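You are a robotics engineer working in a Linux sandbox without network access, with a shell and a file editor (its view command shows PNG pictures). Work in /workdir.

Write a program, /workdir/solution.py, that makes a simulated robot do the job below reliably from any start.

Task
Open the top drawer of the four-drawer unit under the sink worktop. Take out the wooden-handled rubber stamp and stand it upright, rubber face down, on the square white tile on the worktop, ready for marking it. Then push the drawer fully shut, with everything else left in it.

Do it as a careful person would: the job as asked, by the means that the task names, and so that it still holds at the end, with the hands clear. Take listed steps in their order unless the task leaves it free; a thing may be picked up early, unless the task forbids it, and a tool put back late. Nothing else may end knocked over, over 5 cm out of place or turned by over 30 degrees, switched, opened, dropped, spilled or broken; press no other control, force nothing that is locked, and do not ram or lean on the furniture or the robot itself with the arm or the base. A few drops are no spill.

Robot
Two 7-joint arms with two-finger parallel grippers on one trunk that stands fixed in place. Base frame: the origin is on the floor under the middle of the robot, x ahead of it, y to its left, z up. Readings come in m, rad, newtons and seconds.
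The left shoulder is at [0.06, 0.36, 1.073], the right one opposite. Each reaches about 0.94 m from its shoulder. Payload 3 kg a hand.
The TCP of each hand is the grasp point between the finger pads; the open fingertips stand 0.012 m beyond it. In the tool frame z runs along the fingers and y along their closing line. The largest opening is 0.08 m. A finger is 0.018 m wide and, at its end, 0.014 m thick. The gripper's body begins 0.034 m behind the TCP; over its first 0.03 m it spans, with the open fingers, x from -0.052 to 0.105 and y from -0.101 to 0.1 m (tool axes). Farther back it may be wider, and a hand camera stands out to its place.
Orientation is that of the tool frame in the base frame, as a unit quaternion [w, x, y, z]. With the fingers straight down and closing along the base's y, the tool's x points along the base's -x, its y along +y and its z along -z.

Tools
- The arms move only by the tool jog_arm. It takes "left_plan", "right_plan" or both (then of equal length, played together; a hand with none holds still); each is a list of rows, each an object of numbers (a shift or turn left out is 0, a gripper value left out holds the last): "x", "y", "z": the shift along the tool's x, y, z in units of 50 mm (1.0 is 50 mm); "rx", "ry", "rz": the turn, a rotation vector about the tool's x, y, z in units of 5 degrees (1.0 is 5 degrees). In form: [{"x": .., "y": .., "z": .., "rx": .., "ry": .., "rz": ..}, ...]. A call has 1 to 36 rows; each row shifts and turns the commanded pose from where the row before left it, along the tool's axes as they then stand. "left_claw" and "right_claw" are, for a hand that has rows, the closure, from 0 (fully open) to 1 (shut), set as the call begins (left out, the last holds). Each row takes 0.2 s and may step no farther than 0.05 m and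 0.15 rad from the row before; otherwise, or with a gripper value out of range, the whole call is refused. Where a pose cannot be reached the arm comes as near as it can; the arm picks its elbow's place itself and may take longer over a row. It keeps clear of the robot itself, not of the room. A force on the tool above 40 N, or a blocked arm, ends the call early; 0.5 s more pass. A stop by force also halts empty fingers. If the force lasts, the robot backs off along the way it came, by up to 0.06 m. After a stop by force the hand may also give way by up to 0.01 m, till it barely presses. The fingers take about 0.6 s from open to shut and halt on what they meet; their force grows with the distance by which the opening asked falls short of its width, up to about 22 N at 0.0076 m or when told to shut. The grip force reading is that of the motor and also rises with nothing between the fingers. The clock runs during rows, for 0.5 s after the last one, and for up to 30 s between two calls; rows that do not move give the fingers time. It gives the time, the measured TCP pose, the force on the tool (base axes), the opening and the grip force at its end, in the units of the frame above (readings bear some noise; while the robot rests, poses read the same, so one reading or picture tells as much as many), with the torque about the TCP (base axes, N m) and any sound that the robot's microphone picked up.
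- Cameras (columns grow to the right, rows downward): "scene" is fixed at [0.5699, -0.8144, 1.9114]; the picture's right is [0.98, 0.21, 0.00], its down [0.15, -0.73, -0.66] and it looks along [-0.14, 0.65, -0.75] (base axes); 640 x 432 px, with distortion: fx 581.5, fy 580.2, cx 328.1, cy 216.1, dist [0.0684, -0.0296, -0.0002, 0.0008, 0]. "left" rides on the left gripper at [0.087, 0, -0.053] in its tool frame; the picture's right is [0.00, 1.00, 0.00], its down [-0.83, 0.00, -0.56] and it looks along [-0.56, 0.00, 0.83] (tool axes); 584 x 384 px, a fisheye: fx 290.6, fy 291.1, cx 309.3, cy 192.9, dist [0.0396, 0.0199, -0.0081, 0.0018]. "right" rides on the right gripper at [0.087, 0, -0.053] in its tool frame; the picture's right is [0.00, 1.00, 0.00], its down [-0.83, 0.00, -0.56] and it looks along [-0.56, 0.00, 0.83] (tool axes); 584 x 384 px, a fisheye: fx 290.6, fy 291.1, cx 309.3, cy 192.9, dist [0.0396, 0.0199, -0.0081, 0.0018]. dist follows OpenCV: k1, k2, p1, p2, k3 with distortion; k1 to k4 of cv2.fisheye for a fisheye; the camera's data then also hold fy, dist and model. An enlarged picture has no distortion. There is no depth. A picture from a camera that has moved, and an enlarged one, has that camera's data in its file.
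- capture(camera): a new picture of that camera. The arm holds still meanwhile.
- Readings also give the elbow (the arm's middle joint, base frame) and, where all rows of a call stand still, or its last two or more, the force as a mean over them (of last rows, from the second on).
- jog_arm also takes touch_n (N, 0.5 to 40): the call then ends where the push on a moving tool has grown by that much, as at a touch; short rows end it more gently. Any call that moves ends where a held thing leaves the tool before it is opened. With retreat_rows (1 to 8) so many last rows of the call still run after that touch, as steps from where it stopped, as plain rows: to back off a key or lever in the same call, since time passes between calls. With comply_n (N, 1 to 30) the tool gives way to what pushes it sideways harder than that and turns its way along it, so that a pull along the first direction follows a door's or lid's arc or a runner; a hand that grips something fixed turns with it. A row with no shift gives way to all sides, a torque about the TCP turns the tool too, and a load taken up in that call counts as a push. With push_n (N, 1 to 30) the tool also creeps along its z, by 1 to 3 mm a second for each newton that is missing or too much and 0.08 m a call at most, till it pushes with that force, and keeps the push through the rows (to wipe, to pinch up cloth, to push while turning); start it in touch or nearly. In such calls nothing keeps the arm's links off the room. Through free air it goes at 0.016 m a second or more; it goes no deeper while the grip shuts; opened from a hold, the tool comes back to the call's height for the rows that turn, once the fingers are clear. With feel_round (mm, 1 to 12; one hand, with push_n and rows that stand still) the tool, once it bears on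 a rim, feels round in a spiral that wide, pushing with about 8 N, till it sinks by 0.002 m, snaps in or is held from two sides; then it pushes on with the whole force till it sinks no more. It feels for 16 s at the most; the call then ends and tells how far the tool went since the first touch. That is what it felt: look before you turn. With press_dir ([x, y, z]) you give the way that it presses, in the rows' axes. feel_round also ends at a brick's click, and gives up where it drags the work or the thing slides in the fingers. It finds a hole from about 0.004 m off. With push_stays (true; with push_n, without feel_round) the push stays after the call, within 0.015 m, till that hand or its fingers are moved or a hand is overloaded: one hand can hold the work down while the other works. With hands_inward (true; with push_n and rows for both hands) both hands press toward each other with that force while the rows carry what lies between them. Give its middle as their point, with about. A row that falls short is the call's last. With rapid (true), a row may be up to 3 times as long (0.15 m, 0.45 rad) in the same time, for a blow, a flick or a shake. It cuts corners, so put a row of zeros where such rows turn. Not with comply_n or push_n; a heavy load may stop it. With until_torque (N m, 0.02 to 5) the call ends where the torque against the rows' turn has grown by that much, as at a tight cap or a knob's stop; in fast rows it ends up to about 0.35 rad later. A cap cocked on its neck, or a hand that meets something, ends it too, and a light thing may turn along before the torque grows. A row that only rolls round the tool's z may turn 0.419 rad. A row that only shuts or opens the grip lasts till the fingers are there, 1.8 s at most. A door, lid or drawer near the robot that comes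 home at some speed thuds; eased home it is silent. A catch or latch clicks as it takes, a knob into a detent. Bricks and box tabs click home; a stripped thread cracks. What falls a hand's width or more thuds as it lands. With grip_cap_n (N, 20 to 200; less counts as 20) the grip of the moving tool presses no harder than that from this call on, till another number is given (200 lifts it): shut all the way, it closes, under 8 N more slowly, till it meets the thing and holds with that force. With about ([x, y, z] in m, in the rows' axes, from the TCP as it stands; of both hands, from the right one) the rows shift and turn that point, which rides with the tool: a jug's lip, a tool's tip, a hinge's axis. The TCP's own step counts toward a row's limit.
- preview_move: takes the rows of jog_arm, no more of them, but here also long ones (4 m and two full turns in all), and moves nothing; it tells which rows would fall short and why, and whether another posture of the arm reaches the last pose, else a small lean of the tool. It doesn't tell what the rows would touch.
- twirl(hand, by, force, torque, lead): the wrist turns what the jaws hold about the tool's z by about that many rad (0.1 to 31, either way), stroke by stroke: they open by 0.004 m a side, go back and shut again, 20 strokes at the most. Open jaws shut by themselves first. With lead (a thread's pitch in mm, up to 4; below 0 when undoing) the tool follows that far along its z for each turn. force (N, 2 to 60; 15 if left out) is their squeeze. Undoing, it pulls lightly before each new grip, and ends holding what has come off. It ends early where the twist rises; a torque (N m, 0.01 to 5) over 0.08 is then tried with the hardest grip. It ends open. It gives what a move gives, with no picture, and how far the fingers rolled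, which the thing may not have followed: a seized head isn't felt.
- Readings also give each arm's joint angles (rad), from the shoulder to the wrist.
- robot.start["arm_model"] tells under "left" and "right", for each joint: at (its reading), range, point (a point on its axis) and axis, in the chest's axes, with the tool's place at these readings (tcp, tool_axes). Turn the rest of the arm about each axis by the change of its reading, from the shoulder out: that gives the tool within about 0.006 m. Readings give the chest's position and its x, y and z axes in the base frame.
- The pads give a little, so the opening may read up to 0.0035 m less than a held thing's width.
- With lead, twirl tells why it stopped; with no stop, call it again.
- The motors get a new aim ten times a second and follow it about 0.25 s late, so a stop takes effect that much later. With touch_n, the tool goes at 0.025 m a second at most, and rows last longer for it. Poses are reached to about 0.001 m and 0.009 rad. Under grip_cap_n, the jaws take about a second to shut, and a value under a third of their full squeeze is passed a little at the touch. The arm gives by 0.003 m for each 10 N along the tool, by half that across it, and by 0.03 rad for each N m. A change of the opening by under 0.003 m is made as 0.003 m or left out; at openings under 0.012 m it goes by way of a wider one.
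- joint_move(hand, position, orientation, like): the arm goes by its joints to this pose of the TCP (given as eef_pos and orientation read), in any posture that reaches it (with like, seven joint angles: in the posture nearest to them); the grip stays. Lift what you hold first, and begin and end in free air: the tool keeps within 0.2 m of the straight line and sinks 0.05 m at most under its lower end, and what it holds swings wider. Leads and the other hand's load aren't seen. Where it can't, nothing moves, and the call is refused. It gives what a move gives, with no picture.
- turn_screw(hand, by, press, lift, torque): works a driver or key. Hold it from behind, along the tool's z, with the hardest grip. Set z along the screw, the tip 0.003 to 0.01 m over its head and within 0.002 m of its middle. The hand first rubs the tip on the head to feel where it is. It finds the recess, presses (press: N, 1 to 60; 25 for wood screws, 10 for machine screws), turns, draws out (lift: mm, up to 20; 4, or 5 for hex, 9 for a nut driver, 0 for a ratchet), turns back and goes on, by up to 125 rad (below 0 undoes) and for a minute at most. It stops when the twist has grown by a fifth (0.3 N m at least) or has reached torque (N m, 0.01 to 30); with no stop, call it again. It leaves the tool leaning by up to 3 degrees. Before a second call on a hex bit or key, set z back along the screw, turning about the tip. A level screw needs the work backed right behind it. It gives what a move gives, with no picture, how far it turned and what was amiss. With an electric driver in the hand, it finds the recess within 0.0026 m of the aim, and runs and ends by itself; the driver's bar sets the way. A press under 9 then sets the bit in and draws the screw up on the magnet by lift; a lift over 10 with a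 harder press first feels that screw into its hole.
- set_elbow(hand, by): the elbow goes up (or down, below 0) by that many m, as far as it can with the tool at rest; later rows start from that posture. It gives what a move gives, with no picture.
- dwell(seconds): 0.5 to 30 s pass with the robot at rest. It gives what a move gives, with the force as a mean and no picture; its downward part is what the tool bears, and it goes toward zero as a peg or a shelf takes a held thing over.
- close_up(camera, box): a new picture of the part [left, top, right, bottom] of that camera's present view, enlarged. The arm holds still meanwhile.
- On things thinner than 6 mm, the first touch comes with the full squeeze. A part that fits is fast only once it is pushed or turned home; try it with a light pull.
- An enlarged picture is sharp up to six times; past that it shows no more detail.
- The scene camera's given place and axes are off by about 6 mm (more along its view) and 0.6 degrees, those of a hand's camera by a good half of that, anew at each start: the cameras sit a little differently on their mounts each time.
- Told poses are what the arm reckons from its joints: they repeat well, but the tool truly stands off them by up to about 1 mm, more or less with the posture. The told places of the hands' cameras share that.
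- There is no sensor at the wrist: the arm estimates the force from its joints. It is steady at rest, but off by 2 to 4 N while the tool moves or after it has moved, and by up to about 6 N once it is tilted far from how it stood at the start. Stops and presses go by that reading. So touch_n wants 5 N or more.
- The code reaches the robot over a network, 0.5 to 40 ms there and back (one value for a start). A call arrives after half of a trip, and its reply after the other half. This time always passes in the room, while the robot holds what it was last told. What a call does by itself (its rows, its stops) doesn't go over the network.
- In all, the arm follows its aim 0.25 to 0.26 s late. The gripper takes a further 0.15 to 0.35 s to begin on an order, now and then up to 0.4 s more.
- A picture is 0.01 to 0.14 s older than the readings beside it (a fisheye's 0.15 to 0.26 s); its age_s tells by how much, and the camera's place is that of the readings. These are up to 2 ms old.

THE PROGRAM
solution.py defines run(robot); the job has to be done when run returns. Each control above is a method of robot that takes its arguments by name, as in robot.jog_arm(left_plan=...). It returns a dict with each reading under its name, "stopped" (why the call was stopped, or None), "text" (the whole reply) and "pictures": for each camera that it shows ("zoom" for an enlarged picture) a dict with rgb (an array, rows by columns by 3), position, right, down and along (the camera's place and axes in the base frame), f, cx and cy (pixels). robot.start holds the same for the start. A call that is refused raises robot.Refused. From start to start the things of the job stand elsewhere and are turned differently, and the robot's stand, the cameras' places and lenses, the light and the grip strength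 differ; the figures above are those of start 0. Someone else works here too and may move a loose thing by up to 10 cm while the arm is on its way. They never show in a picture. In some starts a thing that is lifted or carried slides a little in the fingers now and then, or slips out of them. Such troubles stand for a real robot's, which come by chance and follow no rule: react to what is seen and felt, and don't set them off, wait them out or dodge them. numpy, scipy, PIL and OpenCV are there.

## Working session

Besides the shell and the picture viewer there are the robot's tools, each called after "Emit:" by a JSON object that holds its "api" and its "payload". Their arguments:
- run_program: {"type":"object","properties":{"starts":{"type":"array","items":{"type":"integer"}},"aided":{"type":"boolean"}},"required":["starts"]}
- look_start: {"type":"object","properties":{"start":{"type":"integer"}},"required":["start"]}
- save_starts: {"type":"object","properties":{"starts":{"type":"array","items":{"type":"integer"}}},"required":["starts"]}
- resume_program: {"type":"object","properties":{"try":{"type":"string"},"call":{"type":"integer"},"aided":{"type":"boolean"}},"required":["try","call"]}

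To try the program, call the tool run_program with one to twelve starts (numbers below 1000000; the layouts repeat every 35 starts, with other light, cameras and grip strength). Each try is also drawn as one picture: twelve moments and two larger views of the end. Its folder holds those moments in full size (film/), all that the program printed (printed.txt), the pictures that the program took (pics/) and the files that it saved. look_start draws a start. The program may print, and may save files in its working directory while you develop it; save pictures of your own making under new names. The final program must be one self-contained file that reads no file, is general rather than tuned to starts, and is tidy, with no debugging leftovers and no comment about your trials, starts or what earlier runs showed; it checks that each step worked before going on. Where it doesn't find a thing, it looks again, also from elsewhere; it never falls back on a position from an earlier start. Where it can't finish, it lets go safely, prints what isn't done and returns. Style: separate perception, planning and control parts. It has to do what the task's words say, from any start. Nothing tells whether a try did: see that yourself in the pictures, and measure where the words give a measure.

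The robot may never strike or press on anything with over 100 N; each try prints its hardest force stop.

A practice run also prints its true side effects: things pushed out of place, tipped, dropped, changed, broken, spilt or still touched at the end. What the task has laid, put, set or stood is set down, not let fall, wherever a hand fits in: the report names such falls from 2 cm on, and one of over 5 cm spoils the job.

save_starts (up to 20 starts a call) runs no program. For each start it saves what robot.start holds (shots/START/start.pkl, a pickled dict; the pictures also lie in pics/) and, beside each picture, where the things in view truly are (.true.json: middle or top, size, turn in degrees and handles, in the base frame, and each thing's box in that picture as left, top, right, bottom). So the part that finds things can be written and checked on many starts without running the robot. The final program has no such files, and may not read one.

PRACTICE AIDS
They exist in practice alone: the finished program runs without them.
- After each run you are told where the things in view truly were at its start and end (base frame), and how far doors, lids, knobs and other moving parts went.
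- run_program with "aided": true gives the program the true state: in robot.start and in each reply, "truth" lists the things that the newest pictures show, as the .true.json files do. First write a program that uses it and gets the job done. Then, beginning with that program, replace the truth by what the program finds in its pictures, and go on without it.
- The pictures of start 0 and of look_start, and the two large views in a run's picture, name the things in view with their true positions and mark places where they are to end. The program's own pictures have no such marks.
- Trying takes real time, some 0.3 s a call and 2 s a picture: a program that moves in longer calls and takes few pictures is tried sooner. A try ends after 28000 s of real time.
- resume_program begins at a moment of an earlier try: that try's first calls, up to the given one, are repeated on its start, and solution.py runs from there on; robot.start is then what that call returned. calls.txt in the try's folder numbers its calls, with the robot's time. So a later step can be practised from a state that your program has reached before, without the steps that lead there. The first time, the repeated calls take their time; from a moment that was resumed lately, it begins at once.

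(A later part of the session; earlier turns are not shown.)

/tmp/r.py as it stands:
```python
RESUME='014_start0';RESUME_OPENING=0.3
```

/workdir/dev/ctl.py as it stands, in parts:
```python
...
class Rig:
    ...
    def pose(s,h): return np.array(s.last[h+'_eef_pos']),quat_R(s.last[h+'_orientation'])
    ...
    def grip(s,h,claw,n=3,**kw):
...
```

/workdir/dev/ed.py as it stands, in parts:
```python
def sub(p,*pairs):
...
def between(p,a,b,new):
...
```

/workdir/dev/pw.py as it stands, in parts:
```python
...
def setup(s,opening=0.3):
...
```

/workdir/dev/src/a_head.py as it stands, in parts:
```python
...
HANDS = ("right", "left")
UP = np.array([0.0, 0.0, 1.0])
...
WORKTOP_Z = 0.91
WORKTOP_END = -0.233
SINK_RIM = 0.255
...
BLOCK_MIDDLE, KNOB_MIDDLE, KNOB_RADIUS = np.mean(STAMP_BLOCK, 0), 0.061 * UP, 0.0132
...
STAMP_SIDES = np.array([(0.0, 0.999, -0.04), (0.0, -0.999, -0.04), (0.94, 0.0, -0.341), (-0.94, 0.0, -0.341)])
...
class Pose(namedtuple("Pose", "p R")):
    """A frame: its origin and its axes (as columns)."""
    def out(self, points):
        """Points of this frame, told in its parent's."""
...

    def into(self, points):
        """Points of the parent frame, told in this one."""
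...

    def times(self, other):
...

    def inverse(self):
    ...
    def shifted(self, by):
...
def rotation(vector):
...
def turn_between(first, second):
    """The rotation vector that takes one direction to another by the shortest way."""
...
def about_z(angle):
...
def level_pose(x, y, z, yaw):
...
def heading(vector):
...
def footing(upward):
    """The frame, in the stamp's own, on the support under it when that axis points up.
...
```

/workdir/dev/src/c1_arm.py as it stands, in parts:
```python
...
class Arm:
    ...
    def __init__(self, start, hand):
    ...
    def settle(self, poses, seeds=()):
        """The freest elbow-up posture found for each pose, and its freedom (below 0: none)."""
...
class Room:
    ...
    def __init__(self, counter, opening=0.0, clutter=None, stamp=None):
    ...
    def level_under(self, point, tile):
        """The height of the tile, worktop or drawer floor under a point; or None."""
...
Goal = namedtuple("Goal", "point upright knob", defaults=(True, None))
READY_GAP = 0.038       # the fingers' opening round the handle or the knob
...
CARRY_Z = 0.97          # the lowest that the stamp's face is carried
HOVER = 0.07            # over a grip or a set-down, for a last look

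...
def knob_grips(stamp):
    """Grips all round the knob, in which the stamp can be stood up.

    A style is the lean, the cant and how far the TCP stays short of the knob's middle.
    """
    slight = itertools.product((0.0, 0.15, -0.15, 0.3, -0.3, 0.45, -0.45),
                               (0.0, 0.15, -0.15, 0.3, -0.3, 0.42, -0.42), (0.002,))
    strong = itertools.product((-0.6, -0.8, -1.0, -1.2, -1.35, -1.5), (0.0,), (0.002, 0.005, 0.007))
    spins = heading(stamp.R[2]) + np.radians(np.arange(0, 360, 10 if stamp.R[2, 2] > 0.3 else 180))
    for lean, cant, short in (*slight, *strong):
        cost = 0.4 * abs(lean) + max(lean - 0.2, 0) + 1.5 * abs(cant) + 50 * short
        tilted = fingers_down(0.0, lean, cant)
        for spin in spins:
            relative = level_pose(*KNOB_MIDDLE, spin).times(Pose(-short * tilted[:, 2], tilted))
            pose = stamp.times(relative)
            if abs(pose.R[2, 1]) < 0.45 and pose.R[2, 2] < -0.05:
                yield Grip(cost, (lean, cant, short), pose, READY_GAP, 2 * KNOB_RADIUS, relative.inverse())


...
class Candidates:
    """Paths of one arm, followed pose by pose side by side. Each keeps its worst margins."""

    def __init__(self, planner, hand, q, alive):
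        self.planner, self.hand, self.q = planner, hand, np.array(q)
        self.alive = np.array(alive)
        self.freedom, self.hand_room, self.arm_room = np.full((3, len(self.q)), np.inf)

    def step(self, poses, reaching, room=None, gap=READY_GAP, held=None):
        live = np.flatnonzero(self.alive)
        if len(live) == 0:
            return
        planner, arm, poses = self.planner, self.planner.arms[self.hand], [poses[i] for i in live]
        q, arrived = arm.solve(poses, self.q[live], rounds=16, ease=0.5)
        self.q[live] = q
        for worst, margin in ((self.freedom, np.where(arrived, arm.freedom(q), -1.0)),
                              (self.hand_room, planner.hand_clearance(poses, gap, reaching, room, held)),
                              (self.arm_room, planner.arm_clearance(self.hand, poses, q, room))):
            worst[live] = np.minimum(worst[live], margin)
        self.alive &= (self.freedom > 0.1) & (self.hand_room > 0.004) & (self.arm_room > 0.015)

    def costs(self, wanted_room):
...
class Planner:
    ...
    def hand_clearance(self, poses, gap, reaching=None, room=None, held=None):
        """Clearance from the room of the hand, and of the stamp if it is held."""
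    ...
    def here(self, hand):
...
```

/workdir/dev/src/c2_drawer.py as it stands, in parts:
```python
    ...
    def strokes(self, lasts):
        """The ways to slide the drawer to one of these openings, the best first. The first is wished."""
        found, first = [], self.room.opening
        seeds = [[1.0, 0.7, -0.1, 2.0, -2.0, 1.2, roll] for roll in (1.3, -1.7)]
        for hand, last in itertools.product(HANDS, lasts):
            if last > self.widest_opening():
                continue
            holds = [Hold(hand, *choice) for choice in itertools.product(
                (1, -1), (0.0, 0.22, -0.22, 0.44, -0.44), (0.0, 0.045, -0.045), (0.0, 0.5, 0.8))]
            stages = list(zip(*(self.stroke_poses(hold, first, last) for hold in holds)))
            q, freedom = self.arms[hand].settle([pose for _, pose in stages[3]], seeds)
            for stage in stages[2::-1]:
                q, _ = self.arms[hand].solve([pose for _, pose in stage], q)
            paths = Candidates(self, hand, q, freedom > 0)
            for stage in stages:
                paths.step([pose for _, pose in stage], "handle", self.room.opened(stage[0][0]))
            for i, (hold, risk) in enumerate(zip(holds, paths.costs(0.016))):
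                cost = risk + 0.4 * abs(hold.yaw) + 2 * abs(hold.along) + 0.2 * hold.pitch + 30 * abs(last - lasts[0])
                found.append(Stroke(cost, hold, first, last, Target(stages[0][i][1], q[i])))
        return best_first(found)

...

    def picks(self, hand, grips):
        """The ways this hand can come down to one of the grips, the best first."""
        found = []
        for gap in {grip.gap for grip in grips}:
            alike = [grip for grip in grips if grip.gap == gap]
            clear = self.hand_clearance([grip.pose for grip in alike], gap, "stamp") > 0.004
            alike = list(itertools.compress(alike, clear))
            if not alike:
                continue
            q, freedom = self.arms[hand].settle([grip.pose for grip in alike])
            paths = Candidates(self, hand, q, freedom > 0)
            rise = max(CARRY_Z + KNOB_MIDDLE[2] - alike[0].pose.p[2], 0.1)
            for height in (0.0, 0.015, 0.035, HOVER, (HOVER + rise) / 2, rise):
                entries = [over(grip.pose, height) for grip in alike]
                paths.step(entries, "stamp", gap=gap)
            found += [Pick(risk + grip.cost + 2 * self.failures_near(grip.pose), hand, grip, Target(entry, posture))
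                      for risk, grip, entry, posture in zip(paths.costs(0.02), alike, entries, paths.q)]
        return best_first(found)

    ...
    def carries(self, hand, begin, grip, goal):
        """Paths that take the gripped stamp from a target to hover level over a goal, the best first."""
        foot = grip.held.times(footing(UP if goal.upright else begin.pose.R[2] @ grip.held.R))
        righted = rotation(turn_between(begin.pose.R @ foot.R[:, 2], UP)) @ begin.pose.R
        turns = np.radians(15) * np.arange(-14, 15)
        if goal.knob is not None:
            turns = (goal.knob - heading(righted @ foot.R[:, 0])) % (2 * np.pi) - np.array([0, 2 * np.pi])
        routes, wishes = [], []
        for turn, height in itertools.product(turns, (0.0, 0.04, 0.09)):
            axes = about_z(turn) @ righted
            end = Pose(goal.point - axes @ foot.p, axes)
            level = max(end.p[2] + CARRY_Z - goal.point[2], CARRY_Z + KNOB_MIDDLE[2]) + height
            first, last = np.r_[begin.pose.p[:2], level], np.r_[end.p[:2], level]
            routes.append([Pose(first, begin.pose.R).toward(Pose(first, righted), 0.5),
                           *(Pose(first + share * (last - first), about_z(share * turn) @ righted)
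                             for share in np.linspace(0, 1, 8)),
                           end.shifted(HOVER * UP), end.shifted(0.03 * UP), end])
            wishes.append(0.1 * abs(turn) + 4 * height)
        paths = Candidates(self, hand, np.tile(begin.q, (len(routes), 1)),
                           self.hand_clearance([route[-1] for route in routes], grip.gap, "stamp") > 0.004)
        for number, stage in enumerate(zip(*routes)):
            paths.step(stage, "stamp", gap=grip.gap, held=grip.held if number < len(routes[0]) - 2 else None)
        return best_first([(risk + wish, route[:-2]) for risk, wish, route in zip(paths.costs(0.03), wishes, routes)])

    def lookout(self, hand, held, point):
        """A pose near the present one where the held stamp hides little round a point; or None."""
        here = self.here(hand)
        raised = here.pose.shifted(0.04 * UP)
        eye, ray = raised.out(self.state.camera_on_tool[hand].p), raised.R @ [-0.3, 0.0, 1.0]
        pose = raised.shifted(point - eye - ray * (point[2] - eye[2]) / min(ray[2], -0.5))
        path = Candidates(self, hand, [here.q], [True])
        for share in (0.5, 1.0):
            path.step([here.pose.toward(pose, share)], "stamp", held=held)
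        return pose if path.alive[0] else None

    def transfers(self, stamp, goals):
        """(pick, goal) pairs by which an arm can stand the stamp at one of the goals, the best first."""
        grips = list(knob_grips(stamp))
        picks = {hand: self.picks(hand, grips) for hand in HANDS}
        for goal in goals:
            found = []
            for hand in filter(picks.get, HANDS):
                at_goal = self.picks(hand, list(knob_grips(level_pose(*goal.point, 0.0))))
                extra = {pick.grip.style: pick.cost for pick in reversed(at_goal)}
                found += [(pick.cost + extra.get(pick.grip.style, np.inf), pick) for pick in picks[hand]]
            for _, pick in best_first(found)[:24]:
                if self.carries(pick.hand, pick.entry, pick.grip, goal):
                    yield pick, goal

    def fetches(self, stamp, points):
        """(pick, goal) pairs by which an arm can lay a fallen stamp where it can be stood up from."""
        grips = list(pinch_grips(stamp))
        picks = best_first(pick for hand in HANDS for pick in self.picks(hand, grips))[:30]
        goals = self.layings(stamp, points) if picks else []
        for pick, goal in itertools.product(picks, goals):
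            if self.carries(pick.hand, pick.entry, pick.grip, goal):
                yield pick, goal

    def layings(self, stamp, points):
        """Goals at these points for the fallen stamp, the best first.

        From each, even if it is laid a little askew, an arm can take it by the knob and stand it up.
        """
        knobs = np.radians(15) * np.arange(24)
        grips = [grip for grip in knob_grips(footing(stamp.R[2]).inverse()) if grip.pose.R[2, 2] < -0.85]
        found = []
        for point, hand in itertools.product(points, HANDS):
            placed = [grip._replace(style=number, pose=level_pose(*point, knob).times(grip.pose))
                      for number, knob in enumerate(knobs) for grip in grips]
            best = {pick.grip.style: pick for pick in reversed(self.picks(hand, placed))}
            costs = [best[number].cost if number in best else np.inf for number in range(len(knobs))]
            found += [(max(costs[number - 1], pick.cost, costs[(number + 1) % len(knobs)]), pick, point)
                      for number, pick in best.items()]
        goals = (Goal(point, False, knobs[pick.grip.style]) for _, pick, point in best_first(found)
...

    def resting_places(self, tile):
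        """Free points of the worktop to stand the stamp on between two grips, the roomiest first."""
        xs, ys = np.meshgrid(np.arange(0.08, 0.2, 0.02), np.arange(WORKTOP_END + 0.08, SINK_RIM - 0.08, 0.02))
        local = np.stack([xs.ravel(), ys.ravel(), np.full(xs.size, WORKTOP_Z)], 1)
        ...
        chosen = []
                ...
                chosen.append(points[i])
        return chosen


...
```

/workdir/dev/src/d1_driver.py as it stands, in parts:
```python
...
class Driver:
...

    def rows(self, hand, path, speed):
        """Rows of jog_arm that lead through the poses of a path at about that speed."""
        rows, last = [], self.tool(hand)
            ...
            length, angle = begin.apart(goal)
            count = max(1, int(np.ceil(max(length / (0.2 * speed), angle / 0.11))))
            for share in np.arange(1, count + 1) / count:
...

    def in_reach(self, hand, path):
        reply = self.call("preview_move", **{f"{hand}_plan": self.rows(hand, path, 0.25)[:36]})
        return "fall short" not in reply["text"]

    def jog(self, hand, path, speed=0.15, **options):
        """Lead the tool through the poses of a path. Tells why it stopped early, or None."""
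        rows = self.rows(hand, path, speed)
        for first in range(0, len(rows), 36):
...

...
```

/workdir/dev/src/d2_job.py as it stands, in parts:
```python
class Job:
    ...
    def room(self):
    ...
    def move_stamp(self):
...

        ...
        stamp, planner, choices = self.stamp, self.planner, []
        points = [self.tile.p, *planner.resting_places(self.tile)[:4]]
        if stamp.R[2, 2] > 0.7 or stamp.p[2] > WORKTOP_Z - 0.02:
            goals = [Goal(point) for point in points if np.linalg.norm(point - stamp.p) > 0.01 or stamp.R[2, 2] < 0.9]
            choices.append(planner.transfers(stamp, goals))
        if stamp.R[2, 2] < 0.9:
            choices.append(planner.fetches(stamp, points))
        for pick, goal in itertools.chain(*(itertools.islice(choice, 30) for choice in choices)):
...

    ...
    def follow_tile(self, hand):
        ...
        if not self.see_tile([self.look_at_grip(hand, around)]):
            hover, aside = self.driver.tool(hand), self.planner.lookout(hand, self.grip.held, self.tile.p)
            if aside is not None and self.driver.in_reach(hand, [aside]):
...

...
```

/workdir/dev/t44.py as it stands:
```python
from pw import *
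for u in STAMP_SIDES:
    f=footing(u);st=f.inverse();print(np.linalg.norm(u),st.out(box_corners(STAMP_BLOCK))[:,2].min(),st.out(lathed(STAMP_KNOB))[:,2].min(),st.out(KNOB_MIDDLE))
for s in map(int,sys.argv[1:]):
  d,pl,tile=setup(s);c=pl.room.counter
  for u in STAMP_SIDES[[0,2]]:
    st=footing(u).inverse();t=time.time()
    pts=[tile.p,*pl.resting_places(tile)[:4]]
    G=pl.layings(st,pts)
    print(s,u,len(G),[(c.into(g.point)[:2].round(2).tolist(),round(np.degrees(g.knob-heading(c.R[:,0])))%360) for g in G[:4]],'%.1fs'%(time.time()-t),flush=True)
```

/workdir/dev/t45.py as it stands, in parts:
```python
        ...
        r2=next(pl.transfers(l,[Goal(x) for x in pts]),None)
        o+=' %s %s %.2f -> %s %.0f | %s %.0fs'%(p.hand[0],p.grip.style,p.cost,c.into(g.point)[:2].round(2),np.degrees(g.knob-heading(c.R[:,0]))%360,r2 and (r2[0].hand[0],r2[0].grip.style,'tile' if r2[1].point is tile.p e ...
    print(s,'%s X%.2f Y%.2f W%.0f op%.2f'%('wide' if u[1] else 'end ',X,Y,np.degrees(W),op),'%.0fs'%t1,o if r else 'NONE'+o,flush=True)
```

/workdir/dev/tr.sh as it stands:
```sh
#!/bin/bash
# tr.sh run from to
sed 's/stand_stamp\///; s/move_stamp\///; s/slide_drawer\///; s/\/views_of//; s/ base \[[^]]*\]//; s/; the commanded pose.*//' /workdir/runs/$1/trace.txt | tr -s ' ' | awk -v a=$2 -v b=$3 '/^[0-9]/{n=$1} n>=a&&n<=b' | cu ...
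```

```bash
cd /workdir/dev && cat > /tmp/e.py <<'EOF'
from ed import *
C1='src/c1_arm.py';C2='src/c2_drawer.py';D='src/d2_job.py'
sub(C1,'(-0.6, -0.8, -1.0, -1.2, -1.35, -1.5), (0.0,)','(0.85, -0.6, -0.8, -1.0, -1.15, -1.3, -1.5), (0.0,)',
'''    def __init__(self, planner, hand, q, alive):
        self.planner, self.hand, self.q = planner, hand, np.array(q)
''','''    def __init__(self, planner, hand, q, alive, margin=MARGIN):
        self.planner, self.hand, self.q, self.margin = planner, hand, np.array(q), margin
''','(self.hand_room > 0.004)','(self.hand_room > self.margin)',
'HOVER = 0.07 ','''MARGIN = 0.004          # the least room round the hand; half of it at a fallen stamp
HOVER = 0.07 ''')
sub(C2,'def picks(self, hand, grips):','def picks(self, hand, grips, margin=MARGIN):',
'gap, "stamp") > 0.004\n','gap, "stamp") > margin\n',
'''            paths = Candidates(self, hand, q, freedom > 0)
            rise''','''            paths = Candidates(self, hand, q, freedom > 0, margin)
            rise''','grip.gap, "stamp") > 0.004)','grip.gap, "stamp") > MARGIN)',
'picks = {hand: self.picks(hand, grips) for hand in HANDS}','picks = {hand: self.picks(hand, grips, MARGIN if stamp.R[2, 2] > 0.9 else MARGIN / 2) for hand in HANDS}',
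'for pick in self.picks(hand, grips))[:30]','for pick in self.picks(hand, grips, MARGIN / 2))[:30]',
'reversed(self.picks(hand, placed))','reversed(self.picks(hand, placed, MARGIN / 2))',
'if grip.pose.R[2, 2] < -0.85]','if grip.pose.R[2, 2] < -0.7]',
'np.arange(0.08, 0.2, 0.02), np.arange(WORKTOP_END + 0.08, SINK_RIM - 0.08, 0.02)','np.arange(0.06, 0.2, 0.02), np.arange(WORKTOP_END + 0.08, SINK_RIM - 0.08, 0.02)')
EOF
PYTHONPATH=. python3 /tmp/e.py && ./build.sh; python3 t44.py 9 1 12 0| tail -8; sed -i 's/c.into(g.point)\[:2\].round(2),np/c.into(g.point)[:2].round(2),np/' t45.py; (python3 t45.py 0 1 6 12 14 > /tmp/a.txt 2>&1 &) ; python3 t45.py 16 28 9 18 > /tmp/b.txt 2>&1; sleep 45; cat /tmp/a.txt /tmp/b.txt | grep -v ', 0) .*[a-z]..) '; cat /tmp/a.txt /tmp/b.txt | wc -l
```

```text
1837 /workdir/solution.py
9 [ 0.     0.999 -0.04 ] 0 [] 3.2s
9 [ 0.94   0.    -0.341] 0 [] 2.3s
1 [ 0.     0.999 -0.04 ] 5 [([0.06, -0.11], 75), ([0.06, -0.11], 60), ([0.06, -0.11], 240), ([0.06, -0.11], 45)] 8.0s
1 [ 0.94   0.    -0.341] 2 [([0.06, -0.11], 75), ([0.06, -0.11], 240)] 5.5s
12 [ 0.     0.999 -0.04 ] 8 [([0.06, -0.05], 15), ([0.06, -0.05], 30), ([0.06, -0.05], 0), ([0.12, -0.01], 345)] 9.4s
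12 [ 0.94   0.    -0.341] 2 [([0.06, -0.05], 30), ([0.06, -0.05], 15)] 5.1s
0 [ 0.     0.999 -0.04 ] 8 [([0.06, -0.11], 15), ([0.06, -0.11], 345), ([0.06, -0.11], 30), ([0.06, -0.11], 0)] 8.0s
0 [ 0.94   0.    -0.341] 4 [([0.06, -0.11], 15), ([0.06, -0.11], 30), ([0.06, -0.11], 0), ([0.14, 0.01], 315)] 5.1s
0 wide X0.25 Y0.13 W1 op0.30 2s  l (2, 0.0, -0.22, 0.0, 1) 3.44 -> [ 0.06 -0.11] 15 | ('l', (-1.3, 0.0, 0.005), 'tile') 5s
12 wide X0.11 Y0.10 W41 op0.40 2s NONE
14 wide X0.14 Y0.10 W309 op0.30 8s  r (0, -0.22, 0.0, 0.0, -1) 3.04 -> [ 0.06 -0.05] 315 | ('r', (0.85, 0.0, 0.007), 'tile') 6s
9 wide X0.12 Y0.08 W280 op0.40 2s NONE
9 wide X0.15 Y0.06 W23 op0.40 3s NONE
9 wide X0.20 Y0.02 W267 op0.40 6s NONE
9 wide X0.24 Y0.11 W200 op0.40 3s NONE
9 wide X0.22 Y-0.01 W22 op0.40 6s NONE
18 wide X0.19 Y0.12 W3 op0.30 2s  r (2, 0.0, -0.22, 0.0, -1) 2.30 -> [ 0.06 -0.05] 315 | ('r', (-1.15, 0.0, 0.007), 'tile') 2s
44
```

```bash
cd /workdir/dev && cat > t46.py <<'EOF'
from pw import *
d,pl,tile=setup(int(sys.argv[1]));c=pl.room.counter
foot=footing(STAMP_SIDES[0]).inverse()
for pt in [tile.p,*pl.resting_places(tile)[:3],c.out([.04,-.05,WORKTOP_Z])]:
  print(c.into(pt))
  for a in range(90,300,30):
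    st=level_pose(*pt,np.radians(a)+heading(c.R[:,0])).times(foot);G=list(knob_grips(st));o=[]
    for h in HANDS:
        P=pl.picks(h,G,.002)
        o+=[(h[0],p.grip.style[::2],len(pl.carries(h,p.entry,p.grip,Goal(pt)))) for p in P[:3]]
    g=[g for g in G if g.style==(.85,0,.007)][0]
    print('  ',a,o,[pl.arms[h].settle([g.pose])[1].round(2) for h in HANDS],pl.hand_clearance([g.pose],READY_GAP,'stamp'))
EOF
python3 t46.py 9
```

```text
[ 0.0779 -0.1591  0.917 ]
   90 [] [array([-1.]), array([-1.])] [0.0099]
   120 [('l', (-1.0, 0.007), 0)] [array([-1.]), array([0.13])] [0.0099]
   150 [('r', (-1.15, 0.007), 0), ('r', (-1.0, 0.007), 0), ('r', (-0.8, 0.007), 0), ('l', (-0.6, 0.007), 0), ('l', (-0.6, 0.005), 0), ('l', (-1.0, 0.007), 0)] [array([0.8]), array([0.65])] [0.0099]
   180 [('r', (-1.3, 0.007), 0), ('r', (-1.15, 0.007), 0), ('r', (-1.0, 0.007), 0), ('l', (-0.6, 0.007), 0), ('l', (-0.6, 0.005), 0), ('l', (-0.8, 0.007), 0)] [array([0.84]), array([0.48])] [0.0099]
   210 [('r', (-1.3, 0.007), 0), ('r', (-0.6, 0.007), 0), ('r', (-1.15, 0.007), 0), ('l', (-0.45, 0.002), 0), ('l', (-0.45, 0.002), 0), ('l', (0.45, 0.002), 0)] [array([0.72]), array([-1.])] [0.0099]
   240 [('r', (-0.6, 0.007), 0), ('r', (-1.15, 0.007), 0), ('r', (-0.6, 0.005), 0)] [array([0.51]), array([-1.])] [0.0099]
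   270 [('r', (-0.45, 0.002), 0), ('r', (0.45, 0.002), 0), ('r', (-0.45, 0.002), 0)] [array([0.2]), array([-1.])] [0.0099]
[ 0.06  -0.013  0.91 ]
   90 [] [array([-1.]), array([0.39])] [-0.008]
   120 [] [array([-1.]), array([0.5])] [-0.01]
   150 [('r', (-0.6, 0.007), 0), ('l', (-1.15, 0.007), 0), ('l', (-1.0, 0.007), 0), ('l', (-0.6, 0.007), 0)] [array([0.1]), array([0.68])] [0.0029]
   180 [('r', (-1.0, 0.007), 0), ('r', (-1.15, 0.007), 0), ('r', (-0.8, 0.007), 0), ('l', (-1.3, 0.007), 0), ('l', (-1.15, 0.007), 0), ('l', (-1.0, 0.007), 0)] [array([0.76]), array([0.87])] [0.0029]
   210 [('r', (-1.15, 0.007), 0), ('r', (-1.0, 0.007), 0), ('r', (-0.8, 0.007), 0), ('l', (-1.15, 0.007), 0), ('l', (-1.0, 0.007), 0), ('l', (-0.8, 0.007), 0)] [array([0.76]), array([0.78])] [0.0029]
   240 [('r', (-1.0, 0.007), 0), ('r', (-1.15, 0.007), 0), ('r', (-1.15, 0.005), 0)] [array([0.3]), array([-1.])] [0.0029]
   270 [] [array([-1.]), array([-1.])] [0.0029]
[ 0.14  -0.013  0.91 ]
   90 [] [array([-1.]), array([-1.])] [-0.01]
   120 [] [array([-1.]), array([0.23])] [-0.01]
   150 [] [array([-1.]), array([0.6])] [-0.01]
   180 [] [array([-1.]), array([0.61])] [-0.0007]
   210 [('r', (0.85, 0.007), 0)] [array([0.22]), array([-1.])] [0.0029]
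   240 [] [array([-1.]), array([-1.])] [0.0029]
   270 [] [array([-1.]), array([-1.])] [0.0029]
[ 0.2   -0.053  0.91 ]
   90 [] [array([-1.]), array([-1.])] [-0.0082]
   120 [] [array([-1.]), array([-1.])] [0.0029]
   150 [] [array([-1.]), array([-1.])] [0.0006]
   180 [] [array([-1.]), array([-1.])] [0.0029]
   210 [] [array([-1.]), array([-1.])] [0.0029]
   240 [] [array([-1.]), array([-1.])] [0.0029]
   270 [] [array([-1.]), array([-1.])] [-0.01]
[ 0.04 -0.05  0.91]
   90 [('l', (-1.15, 0.007), 0), ('l', (-1.15, 0.005), 0)] [array([-1.]), array([0.52])] [0.0019]
   120 [('l', (-1.3, 0.007), 0), ('l', (-1.15, 0.007), 0), ('l', (-1.0, 0.007), 0)] [array([-1.]), array([0.49])] [0.0029]
   150 [('r', (-1.0, 0.007), 0), ('r', (-0.8, 0.007), 0), ('r', (-1.15, 0.007), 0), ('l', (-1.3, 0.007), 0), ('l', (-1.15, 0.007), 0), ('l', (-1.5, 0.007), 0)] [array([0.62]), array([0.65])] [0.0029]
   180 [('r', (-1.3, 0.007), 0), ('r', (-1.15, 0.007), 0), ('r', (-1.0, 0.007), 0), ('l', (-1.3, 0.007), 0), ('l', (-1.15, 0.007), 0), ('l', (-1.0, 0.007), 0)] [array([0.93]), array([0.92])] [0.0029]
   210 [('r', (-1.3, 0.007), 0), ('r', (-1.15, 0.007), 0), ('r', (-1.0, 0.007), 0), ('l', (-1.15, 0.007), 0), ('l', (-1.0, 0.007), 0), ('l', (-0.8, 0.007), 0)] [array([0.68]), array([0.77])] [0.0029]
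   240 [('r', (-1.3, 0.007), 0), ('r', (-1.15, 0.007), 0), ('r', (-1.0, 0.007), 0)] [array([0.43]), array([-1.])] [0.0029]
   270 [('r', (0.85, 0.007), 0)] [array([0.44]), array([-1.])] [0.0029]
```

```bash
cd /workdir/dev && cat > /tmp/e.py <<'EOF'
from ed import *
C1='src/c1_arm.py';C2='src/c2_drawer.py';D='src/d2_job.py'
between(C2,'        turns = np.radians(15) * np.arange(-14, 15)','        paths = Candidates(self, hand, np.tile','''        turns = np.radians(15) * np.arange(24) if goal.knob is None else [goal.knob - heading(righted @ foot.R[:, 0])]
        routes, wishes = [], []
        for turn, laps, height in itertools.product(turns, (0, 1, -1), (0.0, 0.04, 0.09)):
            axes = about_z(turn) @ righted
            swing = turn_between(begin.pose.R[:, 2], axes[:, 2])
            roll = heading((rotation(swing) @ begin.pose.R).T @ axes[:, 0]) + 2 * np.pi * laps
            if abs(roll) > 4:
                continue
            end = Pose(goal.point - axes @ foot.p, axes)
            level = max(end.p[2] + CARRY_Z - goal.point[2], CARRY_Z + KNOB_MIDDLE[2]) + height
            first, last = np.r_[begin.pose.p[:2], level], np.r_[end.p[:2], level]
            across = [Pose(first + share * (last - first), rotation(share * swing) @ begin.pose.R @ about_z(share * roll))
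                      for share in np.linspace(0, 1, 9)]
            routes.append([*across, end.shifted(HOVER * UP), end.shifted(0.03 * UP), end])
            wishes.append(0.1 * abs(roll) + 0.1 * np.linalg.norm(swing) + 4 * height)
''')
EOF
PYTHONPATH=. python3 /tmp/e.py && ./build.sh; python3 t44.py 9 1 12 0| tail -8
```

```text
1838 /workdir/solution.py
9 [ 0.     0.999 -0.04 ] 8 [([0.08, -0.16], 210), ([0.08, -0.16], 195), ([0.08, -0.16], 180), ([0.08, -0.16], 225)] 4.0s
9 [ 0.94   0.    -0.341] 8 [([0.08, -0.16], 225), ([0.08, -0.16], 210), ([0.08, -0.16], 195), ([0.08, -0.16], 180)] 3.4s
1 [ 0.     0.999 -0.04 ] 8 [([0.19, -0.18], 195), ([0.19, -0.18], 210), ([0.19, -0.18], 225), ([0.19, -0.18], 150)] 4.4s
1 [ 0.94   0.    -0.341] 8 [([0.19, -0.18], 210), ([0.19, -0.18], 225), ([0.19, -0.18], 195), ([0.19, -0.18], 240)] 3.3s
12 [ 0.     0.999 -0.04 ] 8 [([0.06, -0.05], 195), ([0.06, -0.05], 225), ([0.06, -0.05], 210), ([0.06, -0.05], 180)] 5.5s
12 [ 0.94   0.    -0.341] 8 [([0.06, -0.05], 165), ([0.06, -0.05], 225), ([0.06, -0.05], 210), ([0.06, -0.05], 195)] 3.4s
0 [ 0.     0.999 -0.04 ] 8 [([0.06, -0.11], 195), ([0.06, -0.11], 105), ([0.06, -0.11], 210), ([0.06, -0.11], 225)] 5.2s
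0 [ 0.94   0.    -0.341] 8 [([0.06, -0.11], 120), ([0.06, -0.11], 165), ([0.06, -0.11], 225), ([0.06, -0.11], 210)] 4.0s
```

```bash
cd /workdir/dev && cat > /tmp/e.py <<'EOF'
from ed import *
C2='src/c2_drawer.py';D='src/d2_job.py';D1='src/d1_driver.py'
sub(D1,'''    def rows(self, hand, path, speed):
        """Rows of jog_arm that lead through the poses of a path at about that speed."""''','''    def rows(self, hand, path, longest, widest):
        """Rows of jog_arm through the poses of a path, each with at most that shift and that turn."""''',
'max(length / (0.2 * speed), angle / 0.11)','max(length / longest, angle / widest)',
'self.rows(hand, path, 0.25)[:36]','self.rows(hand, path, 0.1, 0.3)[:36]',
'rows = self.rows(hand, path, speed)','rows = self.rows(hand, path, 0.2 * speed, 0.11)')
sub(C2,'for point, hand in itertools.product(points, HANDS):','for (rank, point), hand in itertools.product(enumerate(points), HANDS):',
'found += [(max(costs[number - 1], pick.cost, costs[(number + 1) % len(knobs)]), pick, point)\n                      for number, pick in best.items()]',
'worst = ndimage.maximum_filter1d(costs, 3, mode="wrap")\n            found += [(worst[number] + 0.15 * rank, pick, point) for number, pick in best.items()]')
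sub(D,'points = [self.tile.p, *planner.resting_places(self.tile)[:4]]','places = planner.resting_places(self.tile)[:4]',
'goals = [Goal(point) for point in points if np.linalg.norm(point - stamp.p) > 0.01 or stamp.R[2, 2] < 0.9]',
'others = [place for place in places if np.linalg.norm(place - stamp.p) > 0.04 or stamp.R[2, 2] < 0.9]\n            goals = map(Goal, [self.tile.p, *others])',
'planner.fetches(stamp, points)','planner.fetches(stamp, [*places, self.tile.p])')
EOF
PYTHONPATH=. python3 /tmp/e.py && ./build.sh && python3 t44.py 9 1 | tail -4;  ./build.sh debug.py /tmp/r.py resume.py
```

```text
1839 /workdir/solution.py
9 [ 0.     0.999 -0.04 ] 8 [([0.08, -0.16], 210), ([0.08, -0.16], 195), ([0.08, -0.16], 180), ([0.08, -0.16], 225)] 4.3s
9 [ 0.94   0.    -0.341] 8 [([0.08, -0.16], 225), ([0.08, -0.16], 210), ([0.08, -0.16], 195), ([0.08, -0.16], 180)] 3.4s
1 [ 0.     0.999 -0.04 ] 8 [([0.19, -0.18], 195), ([0.19, -0.18], 210), ([0.19, -0.18], 225), ([0.19, -0.18], 150)] 4.6s
1 [ 0.94   0.    -0.341] 8 [([0.19, -0.18], 210), ([0.19, -0.18], 225), ([0.19, -0.18], 195), ([0.19, -0.18], 240)] 3.5s
1922 /workdir/solution.py
```

Emit:
{"api": "resume_program", "payload": {"try": "014_start0", "call": 72}}

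```text
start 0: the program ran to its end; ended at 578 s after 218 calls; force stops 0; side effects: none; picture: runs/019_start0/film.png
truly, at the start (base frame, m): top worktop drawer middle [0.751, 0.276, 0.788], slid to 0.0 (shut 0.0, open 0.475); blank tile middle [0.697, 0.066, 0.913], turned -123.0 degrees; sponge middle [0.55, 0.296, 0.926]; water spray trigger middle [0.811, 0.5, 1.09], turned to -0.0 degrees (shut 0.0, open 20.0)
truly, at the end (base frame, m): top worktop drawer middle [0.751, 0.276, 0.788], slid to 0.0 (shut 0.0, open 0.475); rubber stamp middle [0.697, 0.068, 0.954], turned 15.0 degrees; blank tile middle [0.697, 0.066, 0.913], turned -123.0 degrees; tap spout middle [0.545, 0.799, 1.182], turned to 0.0 degrees (shut 0.0, open 60.0)
truly, parts that move: top worktop drawer slides from 0 (shut) to 475 (open) mm: 0 at the start, 0 to 298.8 on the way, 0 at the end; water spray trigger turns from 0 (shut) to 20 (open) degrees: -0 at the start, -0 to -0 on the way, -0 at the end; tap spout turns from 0 (shut) to 60 (open) degrees: 0 at the start, 0 to 0 on the way, 0 at the end; second worktop drawer slides from 0 (shut) to 475 (open) mm: 0 at the start, 0 to 0 on the way, 0 at the end; third worktop drawer slides from 0 (shut) to 475 (open) mm: 0 at the start, 0 to 0 on the way, 0 at the end
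Setback: the stamp is not seen where it was.
Setback: the stamp is not in the fingers.
The stamp stands on the tile and the drawer is shut.
```

```bash
cd /workdir/dev && cat > tb.sh <<'EOF'
#!/bin/bash
# brief trace: only decisions and gripping moves
./tr.sh $1 ${2:-0} ${3:-999} ${4:-150} | grep -v -e 'preview_move.*ok' -e 'joint_move.*\] *$' -e 'measure_stamp None' -e 'close_up' -e 'let_go' -e search_views -e shut_drawer -e open_drawer -e survey -e ' hold ' | sed 's/the force on the tool changed by as much as was asked/touch/; s/stopped in row//; s/jog_arm//'
EOF
chmod +x tb.sh; ./tb.sh 019_start0
```

```text
 find_tile [0.696 0.067 0.917] yaw 56.7 up 1.00 0.7267167
 find_opening 0.2990 0.17783277
 spot_stamp [-0.172 0.037 0.783] yaw 37.1 up -0.04 0.96 
 measure_stamp [-0.171 0.037 0.783] yaw 36.1 up -0.04 [0.953 0.95 0.96 ]
 pick right (2, 0.0, 0.0, 0.0, 0) 0.12 room 15.1
23 168  r take_stamp [-0.15 0.02 0.865] g0.0800 F [ 0.1 0.6 -0.5] 
 check_stamp [-0.172 0.037 0.783] yaw 36.1 up -0.04 [0.924 0.003 0.003]
26 171  r take_stamp [-0.151 0.02 0.865] g0.0393 F [-0.1 0.4 -1.1] 
27 172  r take_stamp [-0.151 0.021 0.83 ] g0.0393 F [0.6 0.3 0.5] 
28 174  r take_stamp [-0.151 0.023 0.795] g0.0393 F [ 0.5 -0.6 -1.1] 
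29 176  r take_stamp [-0.151 0.023 0.795] g0.0193 F [ 0.6 -0.6 -1.1] 
30 179  r take_stamp/lead [-0.151 0.02 1.031] g0.0193 F [ 0.1 0.7 -0.2] 
 check_held same [ 0.953 0.7 48.641]
34 185  r deliver/carry/lead [ 0.087 -0.127 1.016] g0.0193 F [ 0.4 0. -0.7] 
 check_held same [0.981 0.985 6.687]
 find_tile [ 0.063 -0.113 0.917] yaw 56.7 up 1.00 0.61703247
37 189  r set_down [ 0.087 -0.127 0.965] g0.0193 F [-0.4 -0.1 -0.5] 
38 194  r set_down [ 0.088 -0.128 0.945] g0.0193 F [-1.2 -0.1 1. ]  22 (right hand): the force on the tool changed by as much as 
 spot_stamp [ 0.091 -0.104 0.933] yaw -30.0 up -0.04 0.92 
 measure_stamp [ 0.091 -0.103 0.933] yaw -28.9 up -0.04 [0.926 0.926 0.93 ]
 find_tile [ 0.061 -0.112 0.917] yaw 56.7 up 1.00 0.58940464
 pick right (-0.45, 0.0, 0.002) 1.10 room 7.2
62 253  r take_stamp [ 0.031 -0.121 1.002] g0.0395 F [-3. -0.2 -2.3] 
 check_stamp None [0.858 0.01 0.01 ]
 spot_stamp [ 0.091 -0.103 0.933] yaw -29.5 up -0.04 0.93 
 measure_stamp [ 0.091 -0.103 0.933] yaw -30.0 up -0.04 [0.926 0.925 0.925]
 find_tile [ 0.061 -0.112 0.917] yaw 56.7 up 1.00 0.59384656
 pick left (0.3, 0.3, 0.002) 1.52 room 7.7
85 304  l take_stamp [ 0.03 -0.121 1.002] g0.0798 F [-0.1 0.7 0.3] 
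 check_stamp [ 0.091 -0.104 0.933] yaw -29.8 up -0.04 [0.905 0.001 0.002]
88 307  l take_stamp [ 0.03 -0.12 1.002] g0.0382 F [-0.8 1.3 1. ] 
89 308  l take_stamp [ 0.03 -0.121 0.966] g0.0382 F [-0.4 0.6 0.9] 
90 310  l take_stamp [ 0.03 -0.121 0.931] g0.0382 F [0.2 1.1 1.2] 
91 312  l take_stamp [ 0.03 -0.121 0.931] g0.0260 F [0.2 0.9 1.1] 
92 314  l take_stamp/lead [ 0.03 -0.12 1.026] g0.0000 F [-0.4 0.8 1. ]  7 (left hand): the held thing left the tool
 spot_stamp [-0.056 -0.009 0.783] yaw -148.3 up -0.04 0.76 ; [-0.056 -0.009 0.783] base [0.5409, 0.0571] yaw -148.7 up -0.04 0.73 ; [0.012 0.009 0.783
 measure_stamp [-0.056 -0.01 0.782] yaw -148.8 up 0.02 [0.807 0.807 0.872]
 pick left (2, 0.0, 0.0, 0.3, 0) 0.39 room 13.0
110 357  l take_stamp [-0.082 -0.012 0.865] g0.0800 F [ 0.1 1.1 -0.8] 
 check_stamp [-0.056 -0.01 0.782] yaw -149.2 up 0.02 [0.805 0.001 0. ]
113 360  l take_stamp [-0.082 -0.012 0.865] g0.0393 F [-0.1 1.1 -0.9] 
114 361  l take_stamp [-0.082 -0.014 0.83 ] g0.0393 F [-0.8 1.9 -0.3] 
115 364  l take_stamp [-0.082 -0.013 0.794] g0.0393 F [0.1 0.5 0.2] 
116 365  l take_stamp [-0.082 -0.013 0.794] g0.0195 F [-0. 0.6 0. ] 
117 369  l take_stamp/lead [-0.082 -0.013 1.042] g0.0195 F [-0.1 0.6 -0.5] 
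 check_held same [ 0.842 0.921 10.564]
121 378  l deliver/carry/lead [ 0.089 -0.125 1.015] g0.0195 F [-1.1 -0.4 0.5] 
 check_held same [ 0.83 0.611 55.551]
 find_tile [ 0.061 -0.113 0.917] yaw 56.7 up 1.00 0.83961004
124 382  l set_down [ 0.089 -0.125 0.966] g0.0195 F [-0.7 0.6 -0.3] 
125 387  l set_down [ 0.089 -0.126 0.943] g0.0195 F [-1. 0.1 0.1]  24 (left hand): the force on the tool changed by as much as wa
 spot_stamp [ 0.07 -0.142 0.933] yaw 60.9 up -0.04 0.81 
 measure_stamp [ 0.07 -0.142 0.933] yaw 60.4 up -0.04 [0.819 0.819 0.807]
 find_tile [ 0.061 -0.112 0.917] yaw 56.7 up 1.00 0.66585696
 pick right (-1.15, 0.0, 0.005) 1.24 room 9.7
147 444  r take_stamp [ 0.054 -0.083 1.006] g0.0395 F [-1.2 1.5 -0.7] 
 check_stamp [ 0.069 -0.144 0.933] yaw 60.1 up -0.04 [0.939 0.003 0.003]
150 446  r take_stamp [ 0.054 -0.082 1.006] g0.0395 F [-1. 1.7 -0.8] 
151 447  r take_stamp [ 0.053 -0.083 0.97 ] g0.0395 F [ 0.4 1.6 -0.8] 
152 450  r take_stamp [ 0.053 -0.083 0.935] g0.0395 F [-1.1 0.6 2.1] 
153 451  r take_stamp [ 0.053 -0.083 0.935] g0.0258 F [-0.9 0.3 2.3] 
154 453  r take_stamp/lead [ 0.052 -0.082 1.034] g0.0258 F [ 0.1 2.2 -1.5] 
 check_held same [0.313 0.428 7.822]
158 460  r deliver/carry/lead [ 0.058 -0.115 1.05 ] g0.0258 F [-2.1 -3. -3.3] 
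 check_held same [0.313 0.16 6.64 ]
 find_tile None 0.38
162 466  r deliver/follow_tile/lead [-0.087 -0.378 1.091] g0.0258 F [-0.3 -1.2 -4.9] 
 check_held same [0.307 0.213 5.49 ]
 find_tile [ 0.062 -0.115 0.917] yaw 56.7 up 1.00 1.1196793
165 472  r deliver/follow_tile/lead [ 0.06 -0.115 1.05 ] g0.0258 F [-1.7 -2.1 -3.7] 
166 474  r set_down [ 0.06 -0.116 1. ] g0.0258 F [-1.2 -0.8 -3. ] 
167 479  r set_down [ 0.06 -0.115 0.979] g0.0258 F [-2. -1.7 -1.6]  21 (right hand): the force on the tool changed by as much as 
 spot_stamp [ 0.064 -0.112 0.917] yaw 14.8 up 1.00 0.97 
 measure_stamp [ 0.062 -0.111 0.917] yaw 14.8 up 1.00 0.9574323638002056
 find_tile [ 0.061 -0.112 0.917] yaw 56.7 up 1.00 0.78874314
 find_opening 0.2989 0.18793283
 find_opening -0.0004 0.1956963
 spot_stamp [ 0.064 -0.112 0.917] yaw 16.3 up 1.00 0.97 
 measure_stamp [ 0.062 -0.112 0.917] yaw 16.1 up 1.00 0.959419872076571
 find_tile [ 0.061 -0.112 0.917] yaw 56.7 up 1.00 0.78477407
cpu 98 {'right': array([-0.003, 0.002, -0.003, -0.003, -0.002, 0.001]), 'left': array([-0.001, -0.002, 0.003, -0.001, -0.001, -0.001])}
```

```bash
cd /workdir/dev && cat > /tmp/e.py <<'EOF'
from ed import *
C1='src/c1_arm.py';C2='src/c2_drawer.py';D='src/d2_job.py';D1='src/d1_driver.py'
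sub(C1,'pose.R[2, 2] < -0.05:','(stamp.R[2, 2] > 0.9 or pose.R[2, 2] < -0.7):')
sub(C2,'grips = [grip for grip in knob_grips(footing(stamp.R[2]).inverse()) if grip.pose.R[2, 2] < -0.7]','grips = list(knob_grips(footing(stamp.R[2]).inverse()))',
'for (rank, point), hand in itertools.product(enumerate(points), HANDS):','for point, hand in itertools.product(points, HANDS):',
'worst[number] + 0.15 * rank','worst[number]',
'def fetches(self, stamp, points):','def fetches(self, stamp, tile):',
'''        goals = self.layings(stamp, points) if picks else []
''','''        goals = picks and (self.layings(stamp, self.resting_places(tile)) or self.layings(stamp, [tile.p]))
''',
'        return chosen\n','        return chosen[:4]\n',
'''    def lookout(self, hand, held, point):
        """A pose near the present one where the held stamp hides little round a point; or None."""''','''    def lookout(self, hand, held, tile):
        """A pose near the present one where the held stamp hides little of the tile; or None."""''',
'''        pose = raised.shifted(point - eye - ray * (point[2] - eye[2]) / min(ray[2], -0.5))
        path = Candidates(self, hand, [here.q], [True])
''','''        pose = raised.shifted(tile.p - eye - ray * (tile.p[2] - eye[2]) / min(ray[2], -0.5))
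        path = Candidates(self, hand, [here.q], [self.room.level_under(pose.p, tile) is not None])
''')
sub(D,'''        places = planner.resting_places(self.tile)[:4]
''','','''others = [place for place in places if np.linalg.norm(place - stamp.p) > 0.04 or stamp.R[2, 2] < 0.9]
            goals = map(Goal, [self.tile.p, *others])
            choices.append(planner.transfers(stamp, goals))''','''others = [place for place in planner.resting_places(self.tile)
                      if np.linalg.norm(place - stamp.p) > 0.04 or stamp.R[2, 2] < 0.9]
            choices.append(planner.transfers(stamp, map(Goal, [self.tile.p, *others])))''',
'planner.fetches(stamp, [*places, self.tile.p])','planner.fetches(stamp, self.tile)',
'self.grip.held, self.tile.p)','self.grip.held, self.tile)')
EOF
PYTHONPATH=. python3 /tmp/e.py && echo "RESUME='017_start28';RESUME_OPENING=0.3" > /tmp/r.py; ./build.sh debug.py /tmp/r.py resume.py
```

```text
1921 /workdir/solution.py
```

Emit:
{"api": "resume_program", "payload": {"try": "017_start28", "call": 71}}

```text
start 28: the program ran to its end; ended at 1300 s after 554 calls; force stops 0; side effects: marker was pushed out of place; picture: runs/020_start28/film.png
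truly, at the start (base frame, m): top worktop drawer middle [0.826, -0.037, 0.788], slid to 0.0 (shut 0.0, open 0.475); blank tile middle [0.785, -0.009, 0.913], turned 4.0 degrees; sponge middle [0.698, 0.12, 0.926]; storage jar lid middle [0.898, -0.2, 1.004], turned -90.0 degrees; storage jar middle [0.898, -0.2, 0.96], turned -90.0 degrees; water spray trigger middle [1.027, 0.08, 1.09], turned to -0.0 degrees (shut 0.0, open 20.0)
truly, at the end (base frame, m): top worktop drawer middle [0.826, -0.037, 0.788], slid to 0.0002 (shut 0.0, open 0.475); rubber stamp middle [0.784, -0.008, 0.954], turned 164.0 degrees; blank tile middle [0.785, -0.009, 0.913], turned 4.0 degrees
truly, parts that move: top worktop drawer slides from 0 (shut) to 475 (open) mm: 0 at the start, 0 to 340.2 on the way, 0.2 at the end; water spray trigger turns from 0 (shut) to 20 (open) degrees: -0 at the start, -0 to -0 on the way, -0 at the end; second worktop drawer slides from 0 (shut) to 475 (open) mm: 0 at the start, 0 to 0 on the way, 0 at the end; third worktop drawer slides from 0 (shut) to 475 (open) mm: 0 at the start, 0 to 0 on the way, 0 at the end
Setback: the stamp is out of sight or out of reach.
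Setback: the stamp is out of sight or out of reach.
Setback: the stamp is out of sight or out of reach.
Setback: the stamp is not in the fingers.
The stamp stands on the tile and the drawer is shut.
```

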